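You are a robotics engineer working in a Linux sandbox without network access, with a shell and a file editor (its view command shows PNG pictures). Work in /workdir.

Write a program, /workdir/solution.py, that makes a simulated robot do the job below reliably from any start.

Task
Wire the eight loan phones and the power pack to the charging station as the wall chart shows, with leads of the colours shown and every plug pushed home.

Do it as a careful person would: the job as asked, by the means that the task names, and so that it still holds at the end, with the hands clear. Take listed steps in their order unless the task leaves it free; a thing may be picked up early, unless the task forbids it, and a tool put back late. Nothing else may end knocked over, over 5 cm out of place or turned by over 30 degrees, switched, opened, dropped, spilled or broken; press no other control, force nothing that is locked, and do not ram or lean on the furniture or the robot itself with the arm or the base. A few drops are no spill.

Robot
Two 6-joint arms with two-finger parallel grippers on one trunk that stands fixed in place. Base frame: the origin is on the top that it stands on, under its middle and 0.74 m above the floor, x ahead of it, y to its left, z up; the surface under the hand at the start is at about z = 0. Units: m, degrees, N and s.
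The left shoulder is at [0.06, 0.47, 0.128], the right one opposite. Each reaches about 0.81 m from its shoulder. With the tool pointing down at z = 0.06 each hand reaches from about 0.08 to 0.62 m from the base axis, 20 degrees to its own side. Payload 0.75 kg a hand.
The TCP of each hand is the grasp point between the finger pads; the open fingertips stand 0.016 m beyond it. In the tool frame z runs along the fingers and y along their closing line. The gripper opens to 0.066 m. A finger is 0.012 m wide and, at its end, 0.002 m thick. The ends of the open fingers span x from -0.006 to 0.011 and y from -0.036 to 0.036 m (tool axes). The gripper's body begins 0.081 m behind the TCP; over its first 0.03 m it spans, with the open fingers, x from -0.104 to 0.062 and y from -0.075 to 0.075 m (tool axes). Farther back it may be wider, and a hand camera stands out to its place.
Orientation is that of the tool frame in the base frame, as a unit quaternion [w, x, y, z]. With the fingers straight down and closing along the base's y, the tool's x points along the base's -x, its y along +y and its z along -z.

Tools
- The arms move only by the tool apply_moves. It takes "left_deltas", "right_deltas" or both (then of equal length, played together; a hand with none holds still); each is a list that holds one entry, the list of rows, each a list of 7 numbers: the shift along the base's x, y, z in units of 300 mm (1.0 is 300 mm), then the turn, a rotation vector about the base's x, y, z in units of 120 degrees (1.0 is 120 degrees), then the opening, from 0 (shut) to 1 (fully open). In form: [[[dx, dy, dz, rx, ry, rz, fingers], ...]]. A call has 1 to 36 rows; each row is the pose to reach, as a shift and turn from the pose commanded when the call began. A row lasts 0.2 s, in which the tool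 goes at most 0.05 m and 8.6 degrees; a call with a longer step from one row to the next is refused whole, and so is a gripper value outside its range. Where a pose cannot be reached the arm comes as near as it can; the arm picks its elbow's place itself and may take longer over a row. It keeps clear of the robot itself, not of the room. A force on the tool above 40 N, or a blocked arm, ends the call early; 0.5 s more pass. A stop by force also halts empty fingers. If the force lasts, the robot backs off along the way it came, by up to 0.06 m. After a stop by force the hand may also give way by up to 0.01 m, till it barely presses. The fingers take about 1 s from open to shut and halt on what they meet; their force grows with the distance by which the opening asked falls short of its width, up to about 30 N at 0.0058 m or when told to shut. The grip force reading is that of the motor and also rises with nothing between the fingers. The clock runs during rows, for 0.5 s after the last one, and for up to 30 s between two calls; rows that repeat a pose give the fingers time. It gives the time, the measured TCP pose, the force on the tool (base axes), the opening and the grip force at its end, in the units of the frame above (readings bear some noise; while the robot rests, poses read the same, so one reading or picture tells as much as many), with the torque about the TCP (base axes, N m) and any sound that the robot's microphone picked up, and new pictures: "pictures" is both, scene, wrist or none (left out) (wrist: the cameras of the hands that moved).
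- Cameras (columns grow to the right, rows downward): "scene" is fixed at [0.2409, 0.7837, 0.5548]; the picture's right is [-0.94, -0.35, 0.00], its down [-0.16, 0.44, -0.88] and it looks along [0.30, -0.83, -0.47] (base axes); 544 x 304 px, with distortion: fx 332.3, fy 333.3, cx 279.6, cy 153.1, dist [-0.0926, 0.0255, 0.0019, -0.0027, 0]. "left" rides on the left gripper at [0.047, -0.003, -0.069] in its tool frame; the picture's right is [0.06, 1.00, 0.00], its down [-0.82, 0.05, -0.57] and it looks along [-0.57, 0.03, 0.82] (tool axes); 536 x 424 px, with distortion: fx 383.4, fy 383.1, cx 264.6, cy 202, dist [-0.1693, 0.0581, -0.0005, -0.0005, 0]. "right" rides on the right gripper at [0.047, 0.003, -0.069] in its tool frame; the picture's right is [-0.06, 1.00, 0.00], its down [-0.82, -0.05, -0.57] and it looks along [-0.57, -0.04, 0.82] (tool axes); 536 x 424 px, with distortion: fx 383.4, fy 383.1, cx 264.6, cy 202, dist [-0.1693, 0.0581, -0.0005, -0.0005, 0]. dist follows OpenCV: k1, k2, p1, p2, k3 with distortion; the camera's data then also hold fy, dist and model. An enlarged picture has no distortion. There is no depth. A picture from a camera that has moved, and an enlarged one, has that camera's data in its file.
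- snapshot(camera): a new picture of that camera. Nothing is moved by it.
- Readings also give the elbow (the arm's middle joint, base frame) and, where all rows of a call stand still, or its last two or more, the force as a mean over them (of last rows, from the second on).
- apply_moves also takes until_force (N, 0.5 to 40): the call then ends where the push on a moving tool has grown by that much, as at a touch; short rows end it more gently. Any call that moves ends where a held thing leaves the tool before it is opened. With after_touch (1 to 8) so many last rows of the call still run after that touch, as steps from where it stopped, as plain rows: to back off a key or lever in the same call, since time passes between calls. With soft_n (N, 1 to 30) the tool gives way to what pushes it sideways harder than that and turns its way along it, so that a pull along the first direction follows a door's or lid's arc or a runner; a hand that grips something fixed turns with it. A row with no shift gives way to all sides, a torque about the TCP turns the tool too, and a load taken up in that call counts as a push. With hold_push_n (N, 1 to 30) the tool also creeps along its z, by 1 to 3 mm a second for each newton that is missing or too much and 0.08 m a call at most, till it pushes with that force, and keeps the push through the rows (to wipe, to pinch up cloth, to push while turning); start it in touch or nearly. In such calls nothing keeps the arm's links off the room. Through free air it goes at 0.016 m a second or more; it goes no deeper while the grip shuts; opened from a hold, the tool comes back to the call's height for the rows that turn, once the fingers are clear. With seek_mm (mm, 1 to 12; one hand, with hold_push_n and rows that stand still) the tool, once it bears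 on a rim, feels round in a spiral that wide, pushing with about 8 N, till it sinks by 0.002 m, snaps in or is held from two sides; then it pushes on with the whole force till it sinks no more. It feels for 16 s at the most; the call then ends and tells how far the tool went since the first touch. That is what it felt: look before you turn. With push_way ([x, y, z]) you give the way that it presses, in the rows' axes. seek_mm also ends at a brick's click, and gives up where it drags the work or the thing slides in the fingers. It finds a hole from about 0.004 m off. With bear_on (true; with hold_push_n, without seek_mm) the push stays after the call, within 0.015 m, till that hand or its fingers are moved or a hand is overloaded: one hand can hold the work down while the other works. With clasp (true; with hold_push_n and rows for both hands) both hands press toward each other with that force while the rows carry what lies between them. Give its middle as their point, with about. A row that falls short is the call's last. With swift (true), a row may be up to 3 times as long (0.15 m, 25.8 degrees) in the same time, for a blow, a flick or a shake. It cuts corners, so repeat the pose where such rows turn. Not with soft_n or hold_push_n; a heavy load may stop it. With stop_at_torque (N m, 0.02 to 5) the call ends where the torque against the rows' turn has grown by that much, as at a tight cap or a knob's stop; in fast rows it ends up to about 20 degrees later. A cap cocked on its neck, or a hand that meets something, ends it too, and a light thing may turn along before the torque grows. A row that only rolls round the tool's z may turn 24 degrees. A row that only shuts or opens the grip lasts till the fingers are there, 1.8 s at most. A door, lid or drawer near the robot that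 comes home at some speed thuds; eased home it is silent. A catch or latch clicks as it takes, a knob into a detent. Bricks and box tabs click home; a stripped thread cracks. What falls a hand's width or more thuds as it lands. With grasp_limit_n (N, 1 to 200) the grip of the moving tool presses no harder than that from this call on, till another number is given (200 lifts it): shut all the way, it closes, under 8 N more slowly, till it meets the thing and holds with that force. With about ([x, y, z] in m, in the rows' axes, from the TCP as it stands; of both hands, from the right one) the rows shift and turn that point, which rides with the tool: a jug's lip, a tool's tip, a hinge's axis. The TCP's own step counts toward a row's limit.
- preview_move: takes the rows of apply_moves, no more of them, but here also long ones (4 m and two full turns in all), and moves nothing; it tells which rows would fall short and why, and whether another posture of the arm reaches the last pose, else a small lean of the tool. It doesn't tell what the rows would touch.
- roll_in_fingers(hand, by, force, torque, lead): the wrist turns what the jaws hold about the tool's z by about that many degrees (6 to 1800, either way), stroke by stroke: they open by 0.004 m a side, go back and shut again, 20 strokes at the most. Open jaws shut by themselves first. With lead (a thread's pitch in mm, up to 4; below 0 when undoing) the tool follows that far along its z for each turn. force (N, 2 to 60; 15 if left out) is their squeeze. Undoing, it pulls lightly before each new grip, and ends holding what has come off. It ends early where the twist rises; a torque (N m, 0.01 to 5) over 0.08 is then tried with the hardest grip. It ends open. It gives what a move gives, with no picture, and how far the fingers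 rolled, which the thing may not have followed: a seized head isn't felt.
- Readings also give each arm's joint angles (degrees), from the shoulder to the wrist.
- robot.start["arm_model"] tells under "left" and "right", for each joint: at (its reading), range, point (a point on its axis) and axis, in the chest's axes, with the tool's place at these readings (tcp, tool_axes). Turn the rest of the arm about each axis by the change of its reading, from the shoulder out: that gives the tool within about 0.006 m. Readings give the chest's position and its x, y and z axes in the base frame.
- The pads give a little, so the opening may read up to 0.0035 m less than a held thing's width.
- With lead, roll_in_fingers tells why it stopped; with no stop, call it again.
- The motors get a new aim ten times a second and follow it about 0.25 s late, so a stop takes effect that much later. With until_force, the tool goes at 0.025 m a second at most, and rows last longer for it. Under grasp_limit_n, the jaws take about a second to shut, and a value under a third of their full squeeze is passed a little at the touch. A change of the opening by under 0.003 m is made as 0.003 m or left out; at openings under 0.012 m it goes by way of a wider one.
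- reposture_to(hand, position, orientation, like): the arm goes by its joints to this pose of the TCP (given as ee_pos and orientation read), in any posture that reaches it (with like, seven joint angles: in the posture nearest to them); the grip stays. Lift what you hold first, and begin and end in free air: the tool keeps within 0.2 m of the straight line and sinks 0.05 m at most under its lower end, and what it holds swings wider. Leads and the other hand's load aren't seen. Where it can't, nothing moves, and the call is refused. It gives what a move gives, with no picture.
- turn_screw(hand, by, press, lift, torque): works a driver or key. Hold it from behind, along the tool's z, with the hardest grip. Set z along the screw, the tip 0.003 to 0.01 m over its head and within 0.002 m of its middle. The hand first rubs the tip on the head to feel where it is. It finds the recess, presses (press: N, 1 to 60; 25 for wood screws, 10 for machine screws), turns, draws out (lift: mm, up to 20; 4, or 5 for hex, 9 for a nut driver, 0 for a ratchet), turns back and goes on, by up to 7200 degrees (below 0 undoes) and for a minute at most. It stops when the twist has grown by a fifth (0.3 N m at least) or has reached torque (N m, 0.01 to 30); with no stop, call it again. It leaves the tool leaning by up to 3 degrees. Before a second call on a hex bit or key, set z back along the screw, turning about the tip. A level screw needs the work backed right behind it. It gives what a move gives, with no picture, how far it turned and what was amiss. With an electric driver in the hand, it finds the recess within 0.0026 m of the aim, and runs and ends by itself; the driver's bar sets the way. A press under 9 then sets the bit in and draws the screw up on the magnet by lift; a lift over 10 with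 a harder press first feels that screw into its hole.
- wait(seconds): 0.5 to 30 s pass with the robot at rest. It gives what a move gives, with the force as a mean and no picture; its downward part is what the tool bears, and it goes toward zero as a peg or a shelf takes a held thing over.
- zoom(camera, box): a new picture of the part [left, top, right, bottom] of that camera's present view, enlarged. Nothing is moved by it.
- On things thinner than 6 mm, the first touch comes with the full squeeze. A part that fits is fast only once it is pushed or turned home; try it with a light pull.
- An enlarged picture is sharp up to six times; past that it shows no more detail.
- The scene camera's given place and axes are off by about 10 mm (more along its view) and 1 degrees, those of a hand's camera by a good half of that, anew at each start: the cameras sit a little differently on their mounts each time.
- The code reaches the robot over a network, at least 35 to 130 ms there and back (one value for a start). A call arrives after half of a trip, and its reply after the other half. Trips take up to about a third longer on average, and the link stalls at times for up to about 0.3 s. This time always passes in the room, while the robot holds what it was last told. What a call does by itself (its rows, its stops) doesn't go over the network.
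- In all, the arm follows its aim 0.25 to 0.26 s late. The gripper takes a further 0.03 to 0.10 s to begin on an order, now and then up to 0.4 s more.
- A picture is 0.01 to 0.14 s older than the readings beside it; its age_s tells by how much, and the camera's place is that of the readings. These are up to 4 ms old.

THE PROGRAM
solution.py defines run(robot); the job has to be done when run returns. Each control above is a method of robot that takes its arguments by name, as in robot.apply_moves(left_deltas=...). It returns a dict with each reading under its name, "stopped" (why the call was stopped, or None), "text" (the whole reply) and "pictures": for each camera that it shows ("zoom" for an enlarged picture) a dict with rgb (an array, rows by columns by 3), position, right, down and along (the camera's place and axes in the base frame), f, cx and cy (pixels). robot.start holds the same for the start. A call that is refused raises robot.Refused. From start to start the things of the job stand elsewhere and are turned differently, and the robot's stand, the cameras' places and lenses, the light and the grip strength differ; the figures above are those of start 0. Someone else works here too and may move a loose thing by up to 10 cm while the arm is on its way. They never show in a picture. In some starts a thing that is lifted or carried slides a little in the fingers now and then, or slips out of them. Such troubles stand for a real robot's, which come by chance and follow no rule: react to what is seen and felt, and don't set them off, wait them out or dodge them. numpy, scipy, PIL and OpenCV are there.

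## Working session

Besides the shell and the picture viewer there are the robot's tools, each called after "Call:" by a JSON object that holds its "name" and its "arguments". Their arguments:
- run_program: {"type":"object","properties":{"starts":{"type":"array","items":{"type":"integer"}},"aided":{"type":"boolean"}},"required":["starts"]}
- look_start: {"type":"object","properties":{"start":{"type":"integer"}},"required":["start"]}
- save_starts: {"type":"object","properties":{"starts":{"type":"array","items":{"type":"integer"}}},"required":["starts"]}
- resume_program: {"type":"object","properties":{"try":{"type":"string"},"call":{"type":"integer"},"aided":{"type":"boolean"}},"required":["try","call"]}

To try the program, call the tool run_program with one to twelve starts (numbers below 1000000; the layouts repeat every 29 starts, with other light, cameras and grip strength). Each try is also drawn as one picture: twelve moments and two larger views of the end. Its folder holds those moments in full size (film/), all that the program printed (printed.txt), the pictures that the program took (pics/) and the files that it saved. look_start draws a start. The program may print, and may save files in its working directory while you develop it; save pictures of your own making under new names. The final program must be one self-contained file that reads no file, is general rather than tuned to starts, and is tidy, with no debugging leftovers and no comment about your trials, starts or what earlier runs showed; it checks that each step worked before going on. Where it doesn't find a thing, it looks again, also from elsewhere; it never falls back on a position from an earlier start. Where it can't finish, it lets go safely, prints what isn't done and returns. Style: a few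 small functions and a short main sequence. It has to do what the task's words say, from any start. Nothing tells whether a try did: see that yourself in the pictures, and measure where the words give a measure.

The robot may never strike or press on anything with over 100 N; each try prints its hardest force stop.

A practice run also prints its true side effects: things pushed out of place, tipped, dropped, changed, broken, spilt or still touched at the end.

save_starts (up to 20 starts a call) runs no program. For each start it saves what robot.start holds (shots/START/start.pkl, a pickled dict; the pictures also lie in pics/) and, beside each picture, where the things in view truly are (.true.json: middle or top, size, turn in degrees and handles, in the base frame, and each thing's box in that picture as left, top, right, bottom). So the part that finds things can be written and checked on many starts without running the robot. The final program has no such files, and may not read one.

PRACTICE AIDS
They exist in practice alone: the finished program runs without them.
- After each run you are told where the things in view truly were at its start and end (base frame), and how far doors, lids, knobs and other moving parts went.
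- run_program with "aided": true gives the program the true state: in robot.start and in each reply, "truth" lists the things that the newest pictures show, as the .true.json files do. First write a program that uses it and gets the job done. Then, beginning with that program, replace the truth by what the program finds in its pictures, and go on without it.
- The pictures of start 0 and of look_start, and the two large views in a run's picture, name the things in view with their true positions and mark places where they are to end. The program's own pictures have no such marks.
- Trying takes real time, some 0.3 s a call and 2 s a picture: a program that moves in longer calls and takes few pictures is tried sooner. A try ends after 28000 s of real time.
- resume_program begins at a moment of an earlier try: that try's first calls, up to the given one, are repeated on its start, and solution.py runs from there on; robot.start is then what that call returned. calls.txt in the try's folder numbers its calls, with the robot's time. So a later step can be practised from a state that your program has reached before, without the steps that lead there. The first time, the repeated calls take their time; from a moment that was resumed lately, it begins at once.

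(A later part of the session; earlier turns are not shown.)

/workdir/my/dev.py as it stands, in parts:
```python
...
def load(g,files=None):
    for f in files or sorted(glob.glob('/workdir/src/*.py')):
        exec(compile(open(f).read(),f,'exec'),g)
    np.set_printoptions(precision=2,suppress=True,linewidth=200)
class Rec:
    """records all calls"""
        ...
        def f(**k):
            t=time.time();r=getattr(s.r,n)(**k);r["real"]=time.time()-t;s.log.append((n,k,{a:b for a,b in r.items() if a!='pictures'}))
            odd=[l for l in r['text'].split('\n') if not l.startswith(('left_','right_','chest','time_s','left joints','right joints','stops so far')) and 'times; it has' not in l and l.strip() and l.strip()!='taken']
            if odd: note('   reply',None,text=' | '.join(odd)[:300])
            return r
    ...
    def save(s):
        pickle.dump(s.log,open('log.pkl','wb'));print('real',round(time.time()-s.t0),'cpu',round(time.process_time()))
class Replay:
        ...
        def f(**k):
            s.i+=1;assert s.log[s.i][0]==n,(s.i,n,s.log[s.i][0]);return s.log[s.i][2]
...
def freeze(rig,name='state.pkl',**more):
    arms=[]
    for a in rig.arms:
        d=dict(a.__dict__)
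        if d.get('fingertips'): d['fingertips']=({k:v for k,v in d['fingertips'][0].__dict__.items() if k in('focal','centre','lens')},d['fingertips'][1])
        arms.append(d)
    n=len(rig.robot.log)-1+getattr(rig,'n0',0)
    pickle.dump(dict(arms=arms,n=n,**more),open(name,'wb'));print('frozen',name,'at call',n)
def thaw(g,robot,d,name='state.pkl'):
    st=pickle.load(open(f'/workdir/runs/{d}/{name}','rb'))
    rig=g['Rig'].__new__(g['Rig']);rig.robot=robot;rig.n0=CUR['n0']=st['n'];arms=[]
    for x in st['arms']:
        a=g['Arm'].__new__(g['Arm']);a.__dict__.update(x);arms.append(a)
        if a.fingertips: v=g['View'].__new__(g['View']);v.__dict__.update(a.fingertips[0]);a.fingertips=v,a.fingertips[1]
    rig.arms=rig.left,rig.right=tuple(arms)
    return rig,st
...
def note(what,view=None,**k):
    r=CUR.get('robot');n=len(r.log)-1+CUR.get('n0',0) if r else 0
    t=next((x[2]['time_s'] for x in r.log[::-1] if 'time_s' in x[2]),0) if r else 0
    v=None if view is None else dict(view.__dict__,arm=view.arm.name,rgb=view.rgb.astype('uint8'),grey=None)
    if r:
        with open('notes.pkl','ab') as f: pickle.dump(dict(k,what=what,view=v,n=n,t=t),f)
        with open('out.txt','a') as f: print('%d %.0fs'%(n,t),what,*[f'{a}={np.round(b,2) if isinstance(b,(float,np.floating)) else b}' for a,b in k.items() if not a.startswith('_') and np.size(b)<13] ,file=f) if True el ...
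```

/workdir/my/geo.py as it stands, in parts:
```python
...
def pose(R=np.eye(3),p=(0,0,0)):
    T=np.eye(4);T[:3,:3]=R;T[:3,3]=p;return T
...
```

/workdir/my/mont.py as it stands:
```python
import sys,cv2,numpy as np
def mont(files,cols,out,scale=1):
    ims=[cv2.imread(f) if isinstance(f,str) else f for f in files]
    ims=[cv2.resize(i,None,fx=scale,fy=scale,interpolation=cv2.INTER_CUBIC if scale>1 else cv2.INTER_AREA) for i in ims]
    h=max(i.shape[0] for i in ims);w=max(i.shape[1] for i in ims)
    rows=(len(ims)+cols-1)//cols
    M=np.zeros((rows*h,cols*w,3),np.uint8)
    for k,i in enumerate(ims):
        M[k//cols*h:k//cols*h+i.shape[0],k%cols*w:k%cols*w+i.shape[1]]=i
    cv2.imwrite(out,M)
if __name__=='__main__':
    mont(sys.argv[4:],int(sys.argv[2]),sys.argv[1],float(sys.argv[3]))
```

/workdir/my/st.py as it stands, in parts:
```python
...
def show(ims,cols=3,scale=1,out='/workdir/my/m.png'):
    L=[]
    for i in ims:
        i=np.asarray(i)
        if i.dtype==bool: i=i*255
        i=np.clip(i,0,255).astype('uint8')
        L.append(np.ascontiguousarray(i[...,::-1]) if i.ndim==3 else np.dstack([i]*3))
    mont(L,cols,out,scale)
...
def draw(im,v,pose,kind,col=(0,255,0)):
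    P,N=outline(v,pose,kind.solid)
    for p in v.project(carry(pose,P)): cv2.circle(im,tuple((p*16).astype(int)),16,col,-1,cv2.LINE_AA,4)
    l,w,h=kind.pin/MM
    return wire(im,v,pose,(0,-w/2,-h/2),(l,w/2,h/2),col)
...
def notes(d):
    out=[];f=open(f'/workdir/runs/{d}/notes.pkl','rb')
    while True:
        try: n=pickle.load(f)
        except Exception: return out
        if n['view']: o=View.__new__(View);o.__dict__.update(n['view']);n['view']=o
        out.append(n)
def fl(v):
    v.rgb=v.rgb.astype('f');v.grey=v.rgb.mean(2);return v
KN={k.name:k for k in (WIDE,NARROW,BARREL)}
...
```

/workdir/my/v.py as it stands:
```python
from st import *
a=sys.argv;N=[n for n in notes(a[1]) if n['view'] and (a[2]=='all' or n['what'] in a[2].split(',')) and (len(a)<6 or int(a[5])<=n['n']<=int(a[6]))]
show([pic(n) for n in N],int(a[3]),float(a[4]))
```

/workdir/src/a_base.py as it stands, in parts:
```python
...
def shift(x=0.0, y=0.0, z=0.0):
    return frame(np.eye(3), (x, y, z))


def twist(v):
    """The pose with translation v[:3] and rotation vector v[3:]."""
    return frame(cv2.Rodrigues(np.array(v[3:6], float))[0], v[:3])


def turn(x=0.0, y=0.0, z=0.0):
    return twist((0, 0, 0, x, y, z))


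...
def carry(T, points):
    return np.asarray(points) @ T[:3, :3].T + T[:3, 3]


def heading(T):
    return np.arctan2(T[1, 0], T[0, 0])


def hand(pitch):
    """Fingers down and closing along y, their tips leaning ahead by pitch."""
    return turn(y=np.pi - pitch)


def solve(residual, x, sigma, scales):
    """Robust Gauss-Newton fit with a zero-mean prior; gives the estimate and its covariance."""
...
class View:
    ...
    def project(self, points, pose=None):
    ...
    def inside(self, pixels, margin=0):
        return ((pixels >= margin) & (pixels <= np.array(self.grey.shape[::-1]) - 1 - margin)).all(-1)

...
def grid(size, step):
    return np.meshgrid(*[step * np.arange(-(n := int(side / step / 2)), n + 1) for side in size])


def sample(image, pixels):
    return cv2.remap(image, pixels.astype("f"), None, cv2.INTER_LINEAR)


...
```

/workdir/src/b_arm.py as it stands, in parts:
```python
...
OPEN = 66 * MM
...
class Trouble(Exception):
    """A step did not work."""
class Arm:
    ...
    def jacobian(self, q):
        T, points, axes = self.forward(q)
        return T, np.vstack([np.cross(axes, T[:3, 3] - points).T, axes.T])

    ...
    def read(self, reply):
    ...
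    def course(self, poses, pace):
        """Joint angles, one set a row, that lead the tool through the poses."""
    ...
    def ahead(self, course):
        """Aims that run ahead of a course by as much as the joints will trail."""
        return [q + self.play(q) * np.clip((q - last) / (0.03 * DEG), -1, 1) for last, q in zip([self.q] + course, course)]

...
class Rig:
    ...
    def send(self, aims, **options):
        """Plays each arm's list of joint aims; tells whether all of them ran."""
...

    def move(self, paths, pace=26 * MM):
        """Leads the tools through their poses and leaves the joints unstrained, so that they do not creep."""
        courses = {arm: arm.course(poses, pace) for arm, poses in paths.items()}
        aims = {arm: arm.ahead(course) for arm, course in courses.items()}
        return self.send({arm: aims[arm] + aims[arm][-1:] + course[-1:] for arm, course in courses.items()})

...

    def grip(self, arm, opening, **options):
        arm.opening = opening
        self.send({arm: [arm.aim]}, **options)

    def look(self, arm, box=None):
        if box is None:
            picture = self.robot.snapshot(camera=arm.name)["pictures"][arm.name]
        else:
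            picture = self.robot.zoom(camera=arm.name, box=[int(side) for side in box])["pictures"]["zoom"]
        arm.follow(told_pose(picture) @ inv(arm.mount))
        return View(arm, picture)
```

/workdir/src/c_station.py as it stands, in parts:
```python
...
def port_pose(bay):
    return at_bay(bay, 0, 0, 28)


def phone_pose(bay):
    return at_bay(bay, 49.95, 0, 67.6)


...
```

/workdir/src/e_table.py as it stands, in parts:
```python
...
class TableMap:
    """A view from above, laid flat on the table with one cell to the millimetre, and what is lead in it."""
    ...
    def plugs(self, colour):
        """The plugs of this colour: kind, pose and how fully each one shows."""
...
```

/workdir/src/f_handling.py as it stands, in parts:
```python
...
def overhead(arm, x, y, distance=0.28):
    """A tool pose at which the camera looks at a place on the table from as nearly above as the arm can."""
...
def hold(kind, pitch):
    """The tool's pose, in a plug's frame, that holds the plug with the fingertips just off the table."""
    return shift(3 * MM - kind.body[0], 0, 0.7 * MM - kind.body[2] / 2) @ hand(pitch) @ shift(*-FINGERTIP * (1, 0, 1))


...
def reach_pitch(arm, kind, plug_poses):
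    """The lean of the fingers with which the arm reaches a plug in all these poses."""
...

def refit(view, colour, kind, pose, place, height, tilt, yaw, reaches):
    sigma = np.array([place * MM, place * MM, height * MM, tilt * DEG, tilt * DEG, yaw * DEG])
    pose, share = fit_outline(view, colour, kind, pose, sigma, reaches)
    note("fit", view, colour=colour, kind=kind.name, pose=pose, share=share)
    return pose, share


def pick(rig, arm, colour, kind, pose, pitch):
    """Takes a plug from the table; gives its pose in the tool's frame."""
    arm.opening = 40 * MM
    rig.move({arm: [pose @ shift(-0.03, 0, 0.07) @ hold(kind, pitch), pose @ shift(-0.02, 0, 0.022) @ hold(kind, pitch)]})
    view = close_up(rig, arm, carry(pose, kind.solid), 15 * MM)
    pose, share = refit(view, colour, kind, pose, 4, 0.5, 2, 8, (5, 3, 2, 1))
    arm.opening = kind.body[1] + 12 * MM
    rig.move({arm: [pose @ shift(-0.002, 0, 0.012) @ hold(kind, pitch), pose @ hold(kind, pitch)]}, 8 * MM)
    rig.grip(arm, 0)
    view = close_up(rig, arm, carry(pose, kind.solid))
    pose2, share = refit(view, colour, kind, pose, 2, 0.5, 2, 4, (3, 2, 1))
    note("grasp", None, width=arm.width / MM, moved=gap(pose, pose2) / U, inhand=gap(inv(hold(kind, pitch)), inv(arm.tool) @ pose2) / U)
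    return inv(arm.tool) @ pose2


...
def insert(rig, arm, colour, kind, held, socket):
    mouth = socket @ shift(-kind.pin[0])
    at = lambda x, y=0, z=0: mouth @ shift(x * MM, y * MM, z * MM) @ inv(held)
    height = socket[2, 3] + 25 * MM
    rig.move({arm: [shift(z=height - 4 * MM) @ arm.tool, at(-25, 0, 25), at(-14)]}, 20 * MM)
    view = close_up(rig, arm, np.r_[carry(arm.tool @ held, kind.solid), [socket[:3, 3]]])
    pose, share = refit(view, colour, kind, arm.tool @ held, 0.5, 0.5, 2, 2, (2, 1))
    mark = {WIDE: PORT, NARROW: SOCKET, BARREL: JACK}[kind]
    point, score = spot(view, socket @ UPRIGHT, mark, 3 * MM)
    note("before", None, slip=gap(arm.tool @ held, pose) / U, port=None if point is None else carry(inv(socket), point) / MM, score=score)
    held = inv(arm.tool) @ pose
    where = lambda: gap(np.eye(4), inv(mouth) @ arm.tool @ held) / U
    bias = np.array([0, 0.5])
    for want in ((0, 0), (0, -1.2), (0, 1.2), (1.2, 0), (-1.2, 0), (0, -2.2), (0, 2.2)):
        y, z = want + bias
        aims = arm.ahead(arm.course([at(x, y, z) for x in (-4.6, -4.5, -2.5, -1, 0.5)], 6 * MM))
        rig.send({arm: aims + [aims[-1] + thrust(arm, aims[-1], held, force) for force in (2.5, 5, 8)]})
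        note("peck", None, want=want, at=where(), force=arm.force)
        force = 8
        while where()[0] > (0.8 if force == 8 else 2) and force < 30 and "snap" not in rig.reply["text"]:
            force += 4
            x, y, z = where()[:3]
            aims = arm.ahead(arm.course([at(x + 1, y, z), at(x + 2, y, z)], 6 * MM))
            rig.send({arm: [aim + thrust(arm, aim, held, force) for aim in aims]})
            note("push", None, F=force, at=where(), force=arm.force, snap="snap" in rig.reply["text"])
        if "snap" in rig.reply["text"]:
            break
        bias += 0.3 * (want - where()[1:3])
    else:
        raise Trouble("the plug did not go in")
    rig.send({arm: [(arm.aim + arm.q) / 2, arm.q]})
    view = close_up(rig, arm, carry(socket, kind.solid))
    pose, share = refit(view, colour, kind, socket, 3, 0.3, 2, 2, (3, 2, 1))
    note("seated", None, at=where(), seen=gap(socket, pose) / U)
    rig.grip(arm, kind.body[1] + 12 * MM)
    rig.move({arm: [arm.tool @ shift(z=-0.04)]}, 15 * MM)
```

View /workdir/my/m.png

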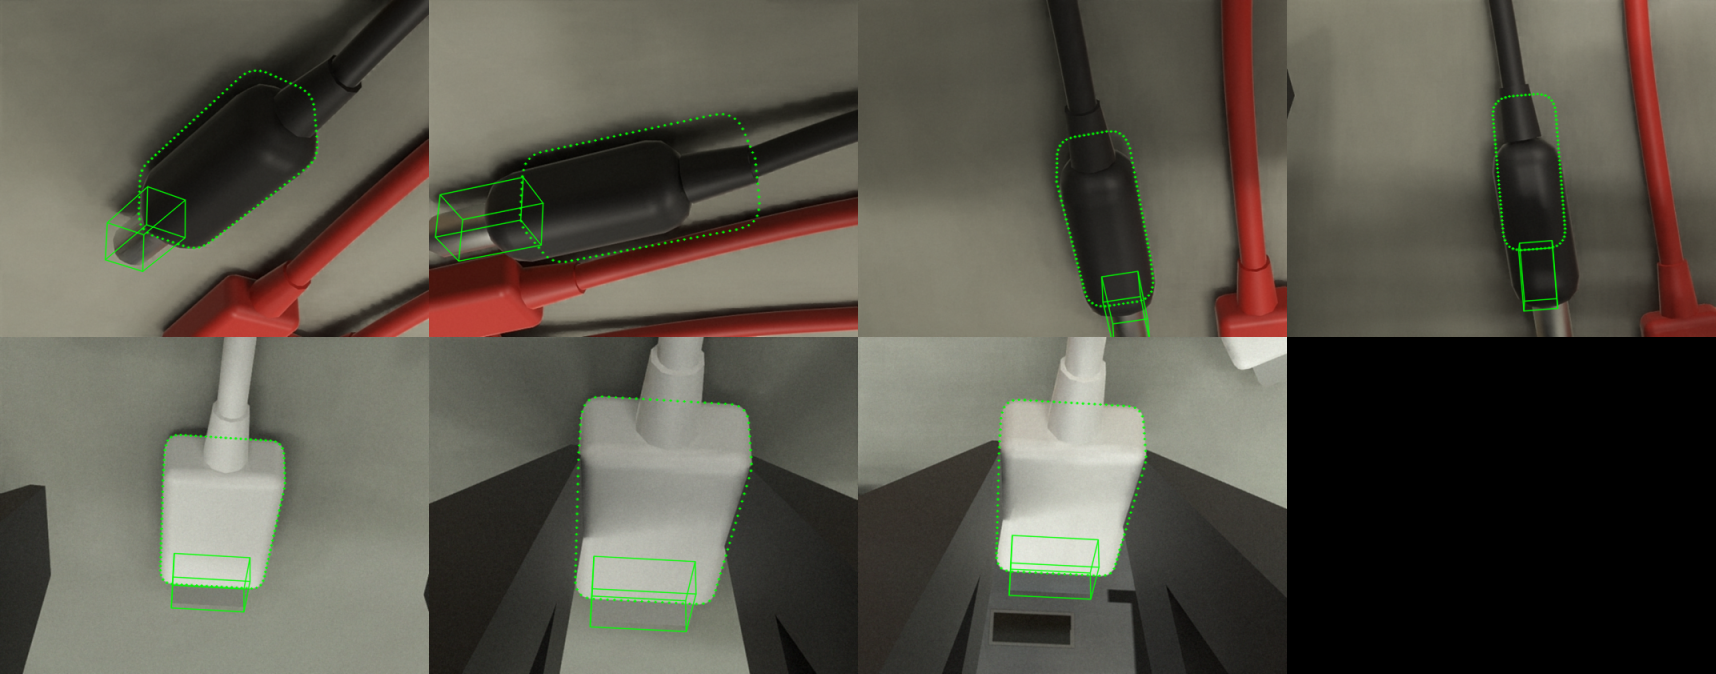

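```bash
cd /workdir && cat > src/d_plugs.py <<'E'


# ---------------------------------------------------------------- plugs
# A plug's frame: origin on its axis where the metal pin leaves the body, x along the pin.

class Kind:
    """A plug's shape: the sizes of its body and pin and the radius of the body's edges, in millimetres."""

    def __init__(self, name, body, pin, radius):
        self.name, self.body, self.pin = name, np.array(body) * MM, np.array(pin) * MM
        signs = np.array(list(itertools.product((-1, 1), repeat=3)))
        ways = np.array([way / norm(way) for way in itertools.product(range(4), repeat=3) if max(way) == 3])
        corners = signs[:, None] * (self.body / 2 + radius * MM * (ways - 1))
        self.middle = np.array([-self.body[0] / 2, 0, 0])
        self.solid = corners.reshape(-1, 3) + self.middle


WIDE = Kind("wide", (24.9, 15.95, 8.8), (9, 12, 4.5), 1.8)
NARROW = Kind("narrow", (23, 12.45, 7.25), (6.6, 8.3, 2.5), 1.8)
BARREL = Kind("barrel", (26, 11, 11), (10, 5.5, 5.5), 4.5)


def tone(rgb, colour):
    """An image in which leads of this colour are lighter than all around them."""
    r, g, b = np.moveaxis(rgb, -1, 0)
    return {"red": r - g, "white": np.minimum(g, b), "black": -r}[colour]


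def outline(view, pose, kind, gripped=False, count=100):
    """Points of a plug's body along its outline in a view, but for what the fingers cover, and the normals there."""
    pixels = view.project(carry(pose, kind.solid))
    hull = cv2.convexHull(pixels.astype("f"), returnPoints=False).ravel()
    hull = np.r_[hull, hull[0]]
    sides = np.diff(pixels[hull], axis=0)
    run = np.r_[0, norm(sides, axis=1).cumsum()]
    at = (np.arange(count) + 0.5) * run[-1] / count
    points, sides = np.array([np.interp(at, run, c) for c in kind.solid[hull].T]).T, sides[np.searchsorted(run, at) - 1]
    bare = ~(gripped & (abs(points - kind.middle)[:, 0] < kind.body[0] / 2 - kind.radius - 0.7 * MM))
    return points[bare], (sides[:, ::-1] * (1, -1) / norm(sides, axis=1)[:, None])[bare]


def fit_outline(view, colour, kind, prior, sigma, reach, gripped=False):
    """Moves a plug's pose, by up to reach millimetres, till its outline lies on a view's sharp edges.

    Also gives the share of the outline that does."""
    unit = view.focal[0] * MM / norm(prior[:3, 3] - view.pose[:3, 3])   # pixels to the millimetre
    blur = lambda width: cv2.GaussianBlur(tone(view.rgb, colour), (0, 0), width * unit)
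    coarse, fine = [np.dstack(np.gradient(blur(0.8) - blur(width))[::-1]) * unit for width in (0.3, 0.15)]
    slides, trials = np.dstack(grid((2 * reach, 2 * reach), 0.4)).reshape(-1, 2), []
    for yaw in np.linspace(-2, 2, 9) * sigma[5]:
        points, normals = outline(view, prior @ turn(z=yaw), kind, gripped)
        pixels = view.project(carry(prior @ turn(z=yaw), points)) + unit * slides[:, None]
        scores = np.clip((sample(coarse, pixels) * normals).sum(2), 0, 15).mean(1)
        trials.append((scores.max(), points, pixels[scores.argmax()]))
    _, points, pixels = max(trials, key=lambda trial: trial[0])
    x = solve(lambda x: (view.project(carry(prior @ twist(x), points)) - pixels).ravel() / unit, np.zeros(6), sigma, [9, 9])[0]
    for reach in (1.5, 1, 0.6):
        points, normals = outline(view, prior @ twist(x), kind, gripped)
        pixels, steps = view.project(carry(prior @ twist(x), points)), np.arange(-reach, reach, 0.02)
        fall = (sample(fine, pixels[:, None] + unit * steps[:, None] * normals[:, None]) * normals[:, None]).sum(2)
        fall = ndimage.gaussian_filter1d(fall, 4, axis=1)
        found, sharp = steps[fall.argmax(1)], (fall.max(1) > 15) & view.inside(pixels, reach * unit)
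        miss = lambda x: (((view.project(carry(prior @ twist(x), points)) - pixels) * normals).sum(1) / unit - found) * sharp / 0.12
        x = solve(miss, x, sigma, reach * np.array([3, 2, 1.5]))[0]
    return prior @ twist(x), (sharp & (abs(miss(x)) < 2)).mean()
E
sed -i 's/self.name, self.body, self.pin = name, np.array(body) \* MM, np.array(pin) \* MM/self.name, self.body, self.pin, self.radius = name, np.array(body) * MM, np.array(pin) * MM, radius * MM/' src/d_plugs.py
sed -i 's/outline(v,pose,kind.solid)/outline(v,pose,kind)/' my/st.py
cd my; cat > t1.py <<'E'
from st import *
import time
N=[n for n in notes('020_start21') if n['what']=='cal']
def edges(view,colour,kind,pose,reach=.8):
    image=tone(view.rgb,colour);unit=view.focal[0]*MM/norm(pose[:3,3]-view.pose[:3,3]);image=image-cv2.GaussianBlur(image,(0,0),.8*unit)
    points,normals=outline(view,pose,kind,False,150);pixels=view.project(carry(pose,points));steps=np.arange(-reach,reach,.01)
    pr=sample(image,pixels[:,None]+unit*steps[:,None]*normals[:,None]);fall=-ndimage.gaussian_filter1d(pr,15,axis=1,order=1)/.01
    ok=fall.max(1)>25
    return (pixels+unit*steps[fall.argmax(1)][:,None]*normals)[ok],normals[ok],unit
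for i in (1,5):
    M=[n for n in N if n['i']==i];k=KN[M[0]['kind']];c=M[0]['colour'];P=[]
    for n in M:
        t=time.time();v=fl(n['view']);p,s=fit_outline(v,c,k,n['pose'],[.006,.006,.001,.005,.005,.1],8);P.append(p)
        print(c,k.name,p[:3,3]/MM,round(heading(p)/DEG,1),round(s,2),round(time.time()-t,2))
    print(n['pose'][:3,3]/MM,heading(n['pose'])/DEG)
    P=[fit_outline(n['view'],c,k,n['pose'],[.006,.006,.00001,.005,.005,.1],8)[0] for n in M]
    E=[edges(n['view'],c,k,p) for n,p in zip(M,P)]
    def res(x):
        kk=Kind('',k.body/MM+x[:3],(1,1,1),k.radius/MM+x[3]);r=[]
        for j,(n,p,(px,nr,u)) in enumerate(zip(M,P,E)):
            a=x[4+3*j:];q=n['view'].project(carry(p@twist((a[0]*MM,a[1]*MM,x[2]/2*MM,0,0,a[2]*DEG)),kk.solid))
            hull=cv2.convexHull((q).astype('f'),returnPoints=False).ravel();h=q[hull];d=np.roll(h,-1,0)-h;nn=d[:,::-1]*(1,-1)/norm(d,axis=1)[:,None]
            r.append((px@nn.T-(h*nn).sum(1)).max(1)/u/.05)
        return np.concatenate(r)
    x,_=solve(res,np.zeros(4+3*len(M)),np.ones(4+3*len(M)),[5,3,2,1,1,1,1])
    print('dims',k.body/MM+x[:3],k.radius/MM+x[3],np.median(abs(res(x)))*.05)
ims=[]
for n in M:
    kk=Kind('',k.body/MM+x[:3],(10,5.5,5.5),k.radius/MM+x[3]);p,s=fit_outline(n['view'],c,kk,n['pose'],[.006,.006,.001,.005,.005,.1],8);print(p[:3,3]/MM,s);ims.append(draw(np.clip(n['view'].rgb*1.7,0,255).astype('B'),n['view'],p,kk))
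show(ims,3,1)
E
python t1.py
```

```text
white narrow [-71.61 305.6    3.82] 5.5 0.89 0.1
white narrow [-71.59 305.86   3.91] 5.5 0.91 0.09
white narrow [-71.23 305.38   3.72] 5.7 0.89 0.09
white narrow [-72.48 304.72   3.49] 5.5 0.93 0.1
white narrow [-71.34 306.02   3.66] 5.6 0.91 0.09
white narrow [-71.43 305.88   2.97] 5.5 0.94 0.09
[-71.24 305.56   3.5 ] 6.0
dims [23.06 12.55  7.29] 1.9020767541037837 0.020128445991329826
black barrel [ -83.09 -299.02    2.4 ] 1.2 0.76 0.09
black barrel [ -83.17 -299.03    2.55] 1.3 0.76 0.08
black barrel [ -85.42 -296.04    1.9 ] -0.5 0.59 0.09
black barrel [ -81.61 -298.02    7.85] 6.9 0.74 0.08
black barrel [ -75.63 -292.88    0.8 ] 6.8 0.68 0.08
black barrel [ -79.   -292.76    1.44] 7.3 0.4 0.08
[ -88.52 -298.8     5.25] 0.0
dims [25.3  10.19 11.54] 4.088820224463656 0.05040361755162986
[ -88.43 -298.76    4.62] 0.75
[ -87.54 -298.77    4.13] 0.79
[ -86.02 -296.69    2.07] 0.51
[ -81.23 -296.31    6.55] 0.79
[ -78.95 -292.94    3.84] 0.87
[ -80.02 -292.78    4.59] 0.98
```

View /workdir/my/m.png

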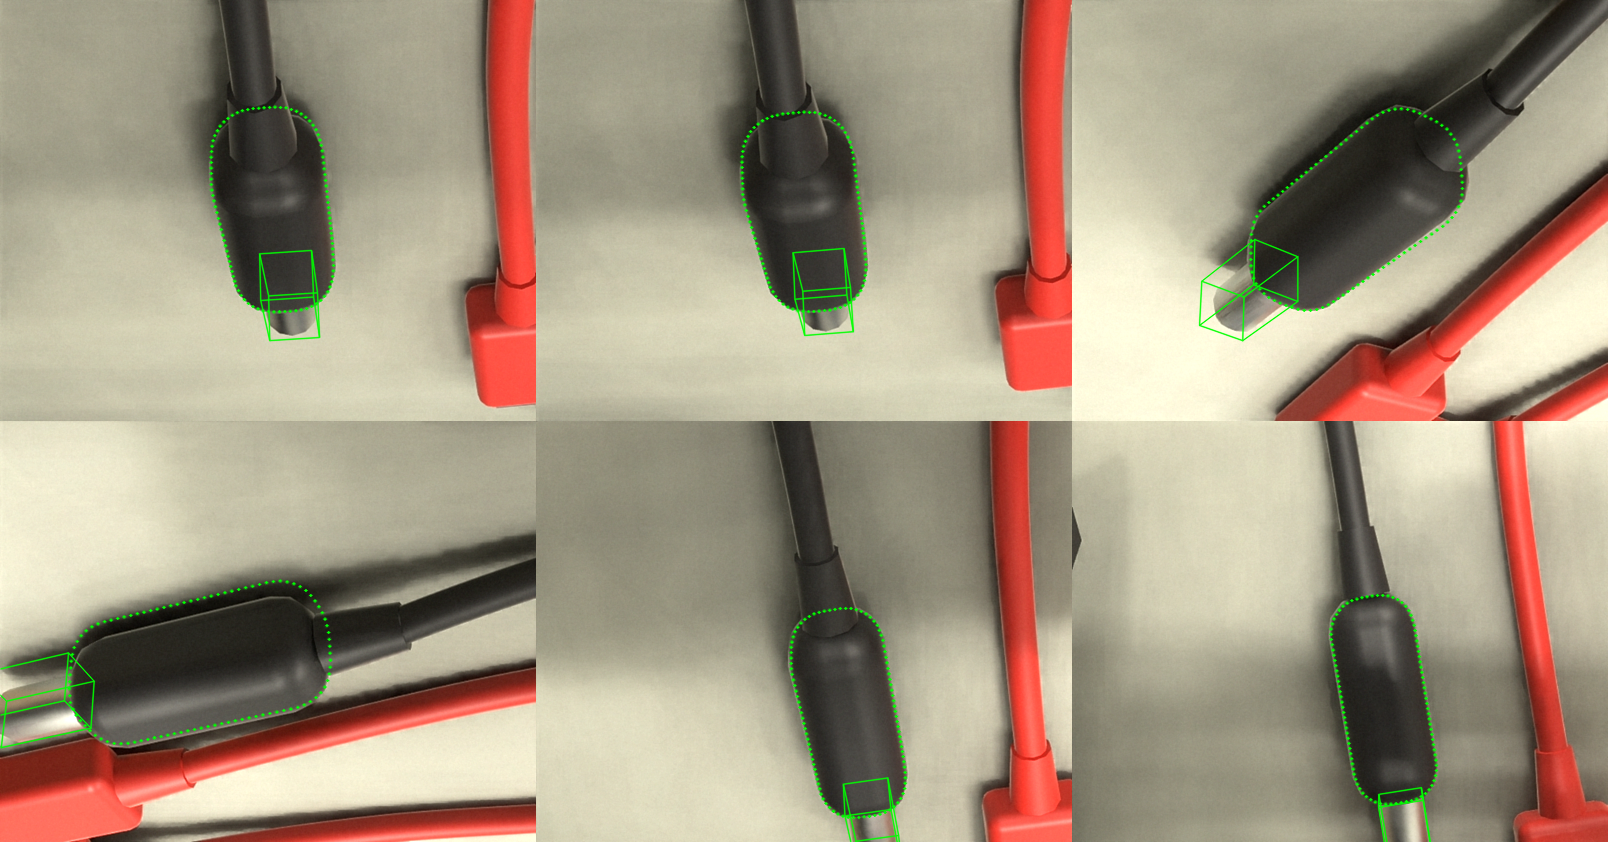

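```bash
cd /workdir && python - <<'E'
s=open('src/d_plugs.py').read()
s=s.replace('(26, 11, 11), (10, 5.5, 5.5), 4.5','(25.3, 10.4, 10.4), (10, 5.5, 5.5), 4.2').replace('"black": -r}','"black": -60 * np.log(r + g + b + 15)}')
s=s.replace("fall = ndimage.gaussian_filter1d(fall, 4, axis=1)\n","fall = ndimage.gaussian_filter1d(fall, 4, axis=1)\n        fall = abs(fall) if colour == \"black\" else fall   # shadows and fingers can be darker still\n")
open('src/d_plugs.py','w').write(s)
s=open('src/b_arm.py').read()
i,j=s.index('    def move(self'),s.index('    def grip(self')
s=s[:i]+'''    def move(self, paths, pace=30 * MM):
        """Leads each arm's tool through its poses, going at most pace in a row."""
        return self.send({arm: arm.ahead(arm.course(poses, pace)) for arm, poses in paths.items()})

'''+s[j:]
open('src/b_arm.py','w').write(s)
s=open('src/f_handling.py').read()
s=s.replace('yaw, reaches):','yaw, reach, gripped=False):').replace('sigma, reaches)','sigma, reach, gripped)')
s=s.replace('4, 0.5, 2, 8, (5, 3, 2, 1))','5, 1, 2, 6, 8)').replace('2, 0.5, 2, 4, (3, 2, 1))','2, 0.4, 2, 3, 4, True)').replace('0.5, 0.5, 2, 2, (2, 1))','0.7, 0.7, 2, 2, 3, True)').replace('3, 0.3, 2, 2, (3, 2, 1))','3, 0.3, 2, 2, 4, True)')
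s=s.replace('''            x, y, z = where()[:3]
''','''            x = min(where()[0], kind.pin[0] / MM)
''').replace("and force < 30 and","and force < 28 and norm(where()[1:3]) < 3 and")
s=s.replace("    rig.grip(arm, 0)\n","    note('down', None, miss=gap(pose @ hold(kind, pitch), arm.tool) / U)\n    rig.grip(arm, 0)\n")
open('src/f_handling.py','w').write(s)
E
cat > solution.py <<'E'
import sys;sys.path.insert(0,'/workdir/my')
from dev import *;load(globals())

def run(robot):
    robot=Rec(robot)
    try:
        rig,st=thaw(globals(),robot,'018_start21');a,R=rig.arms
        rig.move({R:[shift(-.15,-.38,.2)@hand(0)]})
        P=[]
        for c,k,T,s in sorted(st['found'],key=lambda f:-f[3]):
            if all(norm((T-p[2])[:3,3])>.012 for p in P) and c!='black': P.append((c,k,T))
        W,N=[sorted([p for p in P if p[1]==k],key=lambda p:-p[2][1,3]) for k in('wide','narrow')]
        for (c,k,T),b in ((W[0],1),(W[2],2),(N[0],2),(W[1],3),(N[2],3),(N[1],1)):
            kind=WIDE if k=='wide' else NARROW;socket=port_pose(b) if k=='wide' else phone_pose(b)
            arm=a;arm.opening=OPEN
            rig.move({a:[shift(z=.05)@a.tool,overhead(a,T[0,3]-.03,T[1,3])]});v=rig.look(a);m=TableMap(v)
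            note('raw',v)
            T2=min([p for kk,p,s in m.plugs(c) if kk is kind],key=lambda p:norm((p-T)[:3,3]))
            note('over',v,colour=c,kind=k,pose=T2,bay=b,moved=gap(T,T2)/U)
            pitch=reach_pitch(a,kind,[T2,socket])
            held=pick(rig,a,c,kind,T2,pitch)
            insert(rig,a,c,kind,held,socket)
        arm.opening=OPEN
        rig.move({a:[shift(z=.05)@a.tool,overhead(a,-.1,.18)]});note('over',rig.look(a))
        freeze(rig)
    except Exception: traceback.print_exc(file=sys.stdout,limit=-2)
    robot.save()
E
cd my; python t1.py | tail -14
```

```text
black barrel [ -88.36 -298.81    5.15] 1.3 0.77 0.09
black barrel [ -88.26 -298.81    5.01] 1.5 0.77 0.09
black barrel [ -90.48 -299.58    5.81] 0.3 0.84 0.09
black barrel [ -80.97 -295.19    7.  ] 7.5 0.87 0.09
black barrel [ -78.92 -292.99    4.29] 6.9 0.8 0.09
black barrel [ -79.73 -292.79    4.  ] 7.2 0.84 0.09
[ -88.52 -298.8     5.25] 0.0
dims [25.65 10.13  9.87] 3.8997123929358963 0.047783689072514124
[ -89.63 -298.74    5.89] 0.78
[ -89.83 -298.73    5.82] 0.8
[ -91.29 -300.09    6.52] 0.83
[ -81.99 -297.56    8.63] 0.78
[ -79.65 -292.98    5.13] 0.84
[ -79.73 -292.77    4.36] 0.95
```

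Call:
{"name": "resume_program", "arguments": {"try": "018_start21", "call": 52}}

```text
start 21: the program ran to its end; ended at 134 s after 52 calls; force stops 2, the hardest at 72 N; side effects: cs white lead b is still touched; cs white lead is still touched; cs white lead b does not stay where it was left; picture: runs/021_start21/film.png
truly, at the start (base frame, m): white lead middle [0.25, 0.247, 0.002]; wide plug middle [0.338, 0.282, 0.004], turned -81.0 degrees; narrow plug middle [0.344, 0.242, 0.004], turned -81.0 degrees; red lead middle [0.275, 0.145, 0.002]; wide plug middle [0.368, 0.168, 0.004], turned -88.0 degrees; narrow plug middle [0.369, 0.128, 0.004], turned -88.0 degrees; white lead middle [0.283, 0.075, 0.002]; wide plug middle [0.376, 0.096, 0.004], turned -90.0 degrees; narrow plug middle [0.376, 0.056, 0.004], turned -90.0 degrees; red lead middle [0.236, 0.004, 0.002]; wide plug middle [0.329, 0.025, 0.004], turned -90.0 degrees; narrow plug middle [0.328, -0.015, 0.004], turned -90.0 degrees; red lead middle [0.256, -0.077, 0.002]; wide plug middle [0.348, -0.052, 0.004], turned -87.0 degrees; narrow plug middle [0.35, -0.092, 0.004], turned -87.0 degrees; white lead middle [0.262, -0.149, 0.002]
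truly, at the end (base frame, m): white lead middle [0.405, 0.107, 0.078]; wide plug middle [0.419, 0.135, 0.012], turned -135.0 degrees; narrow plug middle [0.466, 0.164, 0.059], turned -88.0 degrees; red lead middle [0.275, 0.145, 0.002]; wide plug middle [0.368, 0.168, 0.004], turned -88.0 degrees; narrow plug middle [0.369, 0.128, 0.004], turned -88.0 degrees; white lead middle [0.317, 0.13, 0.011]; wide plug middle [0.422, 0.147, 0.028], turned -87.0 degrees; red lead middle [0.236, 0.004, 0.002]; wide plug middle [0.329, 0.025, 0.004], turned -90.0 degrees; narrow plug middle [0.328, -0.015, 0.004], turned -90.0 degrees; red lead middle [0.256, -0.077, 0.002]; white lead middle [0.262, -0.149, 0.002]; white lead middle [0.3, -0.224, 0.002]; wide plug middle [0.391, -0.198, 0.004], turned -87.0 degrees; narrow plug middle [0.393, -0.238, 0.004], turned -87.0 degrees
Traceback (most recent call last):
  File "solution.py", line 22, in run
    insert(rig,a,c,kind,held,socket)
    ~~~~~~^^^^^^^^^^^^^^^^^^^^^^^^^^
  File "/workdir/src/f_handling.py", line 98, in insert
    raise Trouble("the plug did not go in")
<run_path>.Trouble: the plug did not go in
real 145 cpu 2
```

```bash
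cd /workdir && grep -v ' fit ' runs/021_start21/out.txt; cd my; python v.py 021_start21 over,fit 5 .6
```

```text
55 58s raw
55 58s over colour=white kind=wide bay=1 moved=[2.25 0.29 0.15 0.   0.   0.  ]
58 64s down miss=[-0.65  1.27  2.44 -0.33 -0.18 -0.12]
60 65s grasp width=14.9 moved=[ 0.15  1.33 -0.07 -0.13  0.08 -0.06] inhand=[ 1.4   0.25  2.42 -0.25  0.33 -0.01]
62 68s before slip=[ 0.2   0.04 -0.08 -0.11 -0.22 -0.02] port=[0.   0.21 0.2 ] score=0.9200000166893005
63 70s peck want=(0, 0) at=[ 0.38  1.    1.55 -0.04  0.02  0.03] force=[-17.1  11.   -0.3]
64 72s peck want=(0, -1.2) at=[ 2.03  0.18  0.58 -0.08 -0.35 -0.32] force=[-16.2   9.4  -0.2]
65 73s push F=12 at=[ 4.84  0.55  0.69 -0.06 -0.45 -0.42] force=[-26.2  12.2  -0.7] snap=False
66 74s    reply text=heard: snap
66 74s push F=16 at=[ 9.15  0.9   1.6  -0.08 -0.61 -0.56] force=[-30.4  13.2  -0.2] snap=True
68 75s seated at=[ 9.78  0.34  2.39 -0.21 -0.73 -0.52] seen=[ 0.58  0.4   0.74 -0.15  3.   -0.35]
72 81s raw
72 81s over colour=white kind=wide bay=2 moved=[-0.81 -0.67  0.15  0.    0.    0.  ]
75 86s down miss=[-1.12  2.59 -0.18  0.1   0.11 -0.2 ]
77 87s grasp width=14.9 moved=[ 1.74  2.87 -0.3  -0.41 -1.66 -0.07] inhand=[-1.67  0.53  1.    0.38 -1.62 -0.25]
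79 89s before slip=[ 0.11 -0.04 -0.07 -0.29  0.16 -0.12] port=[ 0.    0.1  -0.05] score=0.9399999976158142
80 92s peck want=(0, 0) at=[ 1.55  1.82  1.06 -0.06 -0.05 -0.15] force=[-17.2  11.5   0.7]
81 93s push F=12 at=[ 4.73  0.73  0.13  0.26 -0.45 -0.64] force=[-21.1  10.   -1.5] snap=False
82 94s push F=16 at=[ 8.63  1.2   0.16  0.35 -0.72 -0.64] force=[-26.2  10.2  -1.8] snap=False
83 95s    reply text=heard: snap | stopped in row 2 (left hand): the force on the tool passed its limit at 40 N (the readings are from after the stop); the commanded pose is now the measured one
83 95s push F=20 at=[10.3   0.5   0.24  0.53 -0.64 -0.49] force=[-0.4  1.8 -1. ] snap=True
85 96s seated at=[10.84  0.42  0.75  0.38 -0.71 -0.45] seen=[ 1.64  0.39 -0.17  0.75  1.77 -0.5 ]
89 102s raw
89 102s over colour=white kind=narrow bay=2 moved=[53.9   1.16  0.13  0.    0.   30.  ]
92 107s down miss=[-9.1  -8.62  3.21 -0.52  0.16 -1.37]
93 108s    reply text=heard: pop
94 108s grasp width=3.2 moved=[ 2.24  6.05  0.38  3.02  0.68 -5.28] inhand=[-4.57  2.54  2.59 -0.77 -1.05  5.76]
95 109s    reply text=stopped in row 1 (left hand): the force on the tool passed its limit at 72 N (the readings are from after the stop); the commanded pose is now the measured one
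96 109s before slip=[-1.51  2.69  0.85  0.02  1.35 -0.12] port=None score=0
97 116s peck want=(0, 0) at=[ 9.62 -1.65  9.76 -1.29 -0.76 -1.56] force=[-9.4  7.4  1. ]
98 118s peck want=(0, -1.2) at=[ 5.32 -7.01  6.78 -1.74 -0.56 -1.68] force=[-13.2   4.6   1.6]
99 121s peck want=(0, 1.2) at=[ 4.71 -5.43  6.48 -2.07 -0.3  -1.77] force=[-13.7   3.9   2. ]
100 124s peck want=(1.2, 0) at=[ 2.73 -4.58  3.8  -2.08 -0.31 -1.79] force=[-12.    0.6   2.6]
101 127s peck want=(-1.2, 0) at=[ 4.34 -3.96  3.71 -2.06 -0.55 -1.76] force=[-12.8   4.6   2.1]
102 129s peck want=(0, -2.2) at=[ 5.19 -2.09  0.98 -2.32 -0.41 -1.72] force=[-12.    3.6   2.5]
103 131s push F=12 at=[22.    7.11  2.48 -1.54 -1.55 -1.27] force=[-15.5  11.1   0.2] snap=False
104 134s peck want=(0, 2.2) at=[12.52  4.11  3.12 -1.54 -1.01 -1.15] force=[-7.   5.9  1. ]
```

View /workdir/my/m.png

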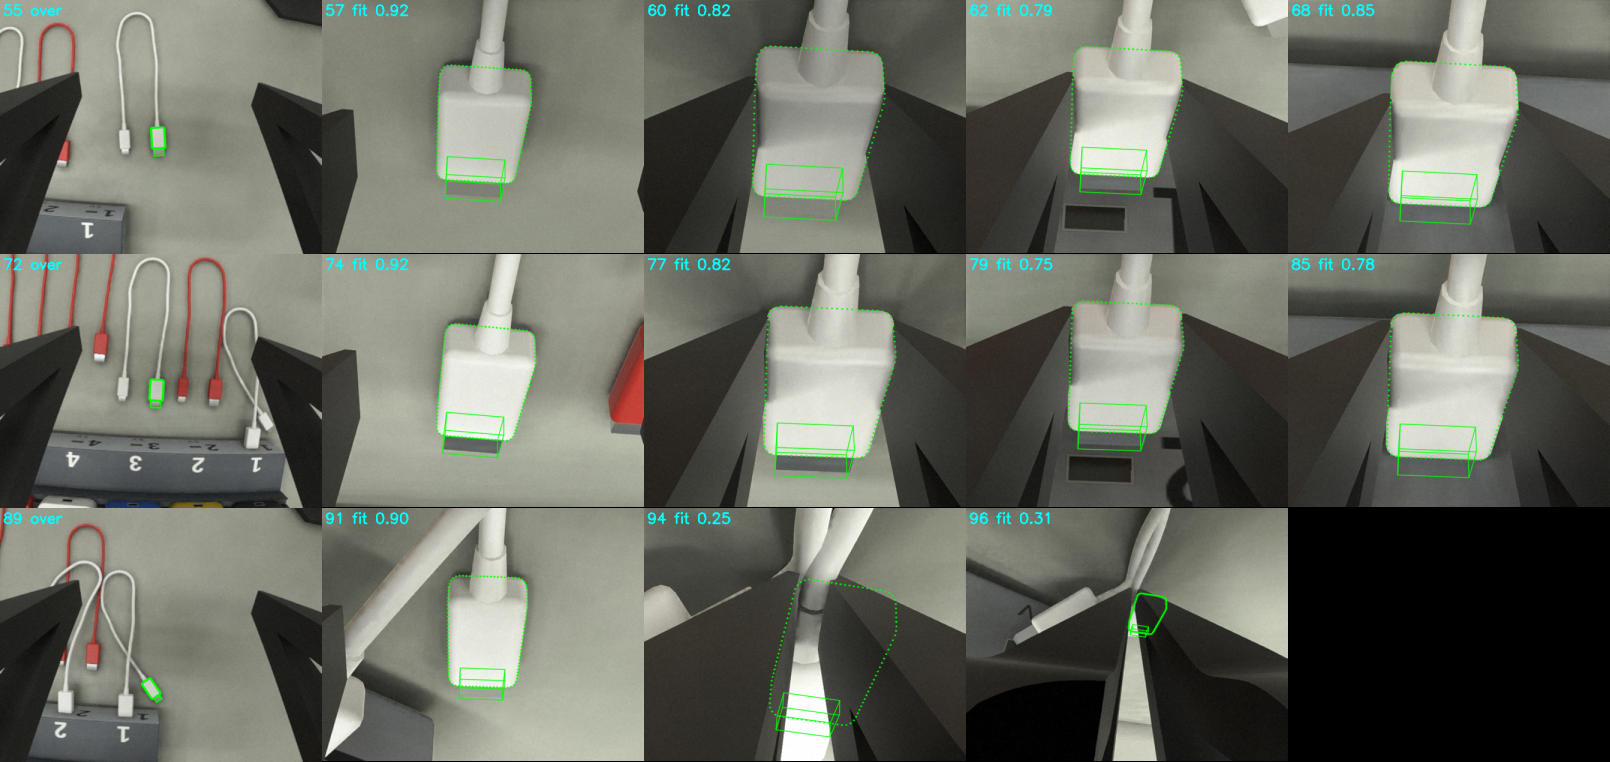

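```bash
cd /workdir && python - <<'E'
s=open('src/f_handling.py').read()
s=s.replace('''    height = socket[2, 3] + 25 * MM
    rig.move({arm: [shift(z=height - 4 * MM) @ arm.tool, at(-25, 0, 25), at(-14)]}, 20 * MM)
''','''    rig.move({arm: [at(-14)]}, 8 * MM)
''')
s=s.replace('''    return inv(arm.tool) @ pose2
''','''    if share < 0.5:
        raise Trouble("no grip")
    return inv(arm.tool) @ pose2
''')
open('src/f_handling.py','w').write(s)
s=open('my/dev.py').read()
s=s.replace("    np.set_printoptions","""    send=g['Rig'].send
    def logged(self,aims,**k):
        before={a:(a.q,a.aim) for a in aims};ok=send(self,aims,**k)
        if CUR.get('robot'):
            with open('joints.pkl','ab') as f:
                for a in aims: pickle.dump(dict(arm=a.name,q0=before[a][0],aim0=before[a][1],aims=np.array(aims[a]),q=a.q,strain=a.strain,ok=ok,J=a.jacobian(a.q)[1],sag=a.sag(a.q),who=[x.name for x in traceback.extract_stack()[-4:-1]],n=len(CUR['robot'].log)-1+CUR.get('n0',0),k=k),f)
        return ok
    g['Rig'].send=logged
    np.set_printoptions""",1)
s+='''
def scene(robot,box=(230,60,470,250),what='scene'):
    r=robot.zoom(camera='scene',box=list(box))
    class V: pass
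    v=V();v.rgb=r['pictures']['zoom']['rgb'];v.arm=V();v.arm.name='scene';note(what,v)
'''
open('my/dev.py','w').write(s)
E
cat > solution.py <<'E'
import sys;sys.path.insert(0,'/workdir/my')
from dev import *;load(globals())

def run(robot):
    robot=Rec(robot)
    try:
        rig,st=thaw(globals(),robot,'018_start21');a,R=rig.arms
        rig.move({R:[shift(-.15,-.38,.2)@hand(0)]})
        P=[]
        for c,k,T,s in sorted(st['found'],key=lambda f:-f[3]):
            if all(norm((T-p[2])[:3,3])>.012 for p in P) and c!='black': P.append((c,k,T))
        W,N=[sorted([p for p in P if p[1]==k],key=lambda p:-p[2][1,3]) for k in('wide','narrow')]
        def get(c,kind,T,to):
            a.opening=OPEN
            rig.move({a:[shift(z=.05)@a.tool,overhead(a,T[0,3]-.05,T[1,3])]});v=rig.look(a);m=TableMap(v);note('raw',v)
            T2=min([p for kk,p,s in m.plugs(c) if kk is kind],key=lambda p:norm((p-T)[:3,3]))
            note('over',v,colour=c,kind=kind.name,pose=T2,moved=gap(T,T2)/U)
            return pick(rig,a,c,kind,T2,reach_pitch(a,kind,[T2,to]))
        def side():
            note('side',rig.look(R))
        c,k,T=W[1];to=shift(-.19,T[1,3],.005)
        held=get(c,WIDE,T,to);rig.move({a:[shift(z=.015)@a.tool,shift(z=.015)@to@inv(held),to@inv(held)]},.015);rig.grip(a,.028)
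        rig.move({R:[shift(-.09,-.06,.05)@turn(z=90*DEG)@hand(40*DEG)]})
        for (c,k,T),b,ph in ((W[2],1,2),(W[0],2,3),(W[3],3,1)):
            if b==3: rig.move({R:[shift(z=.1)@R.tool,shift(-.09,-.16,.07)@turn(z=90*DEG)@hand(40*DEG)]})
            port=port_pose(b);held=get(c,WIDE,T,port);at=lambda x,y,z:port@shift(x*MM,y*MM,z*MM)@inv(held)
            rig.move({a:[shift(z=.12)@a.tool]},.015);side()
            rig.move({a:[at(-50,-60,95),at(-50,-60,30)]},.02);side()
            rig.move({a:[at(-50,-35,0),at(-35,0,0)]},.015);side()
            insert(rig,a,c,WIDE,held,port)
            port=phone_pose(ph);held=get(c,NARROW,port_pose(b)@shift(-.01,-.05,-.024),port)
            rig.move({a:[shift(-.015,0,.085)@a.tool,at(-40,0,20),at(-30,0,0)]},.015);side()
            insert(rig,a,c,NARROW,held,port);side()
        a.opening=OPEN
        rig.move({a:[shift(z=.05)@a.tool,overhead(a,-.1,.18)]});note('over',rig.look(a))
        freeze(rig)
    except Exception: traceback.print_exc(file=sys.stdout,limit=-2)
    robot.save()
E
```

```text
(no output)
```

Call:
{"name": "resume_program", "arguments": {"try": "018_start21", "call": 52}}

```text
start 21: the program ran to its end; ended at 164 s after 83 calls; force stops 0; side effects: cs white lead a is still touched; cs white lead is still touched; picture: runs/022_start21/film.png
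truly, at the start (base frame, m): white lead middle [0.25, 0.247, 0.002]; wide plug middle [0.338, 0.282, 0.004], turned -81.0 degrees; narrow plug middle [0.344, 0.242, 0.004], turned -81.0 degrees; red lead middle [0.275, 0.145, 0.002]; wide plug middle [0.368, 0.168, 0.004], turned -88.0 degrees; narrow plug middle [0.369, 0.128, 0.004], turned -88.0 degrees; white lead middle [0.283, 0.075, 0.002]; wide plug middle [0.376, 0.096, 0.004], turned -90.0 degrees; narrow plug middle [0.376, 0.056, 0.004], turned -90.0 degrees; red lead middle [0.236, 0.004, 0.002]; wide plug middle [0.329, 0.025, 0.004], turned -90.0 degrees; narrow plug middle [0.328, -0.015, 0.004], turned -90.0 degrees; red lead middle [0.256, -0.077, 0.002]; wide plug middle [0.348, -0.052, 0.004], turned -87.0 degrees; narrow plug middle [0.35, -0.092, 0.004], turned -87.0 degrees; white lead middle [0.262, -0.149, 0.002]
truly, at the end (base frame, m): white lead middle [0.376, 0.138, 0.017]; wide plug middle [0.421, 0.143, 0.021], turned -75.0 degrees; narrow plug middle [0.472, 0.15, 0.067], turned -87.0 degrees; red lead middle [0.187, 0.097, 0.002]; wide plug middle [0.245, 0.172, 0.004], turned -56.0 degrees; narrow plug middle [0.286, 0.119, 0.004], turned -68.0 degrees; white lead middle [0.314, 0.147, 0.012]; wide plug middle [0.418, 0.215, 0.028], turned -87.0 degrees; narrow plug middle [0.378, 0.06, 0.004], turned -109.0 degrees; red lead middle [0.236, 0.004, 0.002]; wide plug middle [0.329, 0.025, 0.004], turned -90.0 degrees; narrow plug middle [0.328, -0.015, 0.004], turned -90.0 degrees; red lead middle [0.256, -0.077, 0.002]; wide plug middle [0.348, -0.052, 0.004], turned -87.0 degrees; narrow plug middle [0.35, -0.092, 0.004], turned -87.0 degrees; white lead middle [0.262,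 -0.149, 0.002]
Traceback (most recent call last):
  File "solution.py", line 18, in get
    return pick(rig,a,c,kind,T2,reach_pitch(a,kind,[T2,to]))
  File "/workdir/src/f_handling.py", line 60, in pick
    raise Trouble("no grip")
<run_path>.Trouble: no grip
real 165 cpu 4
```

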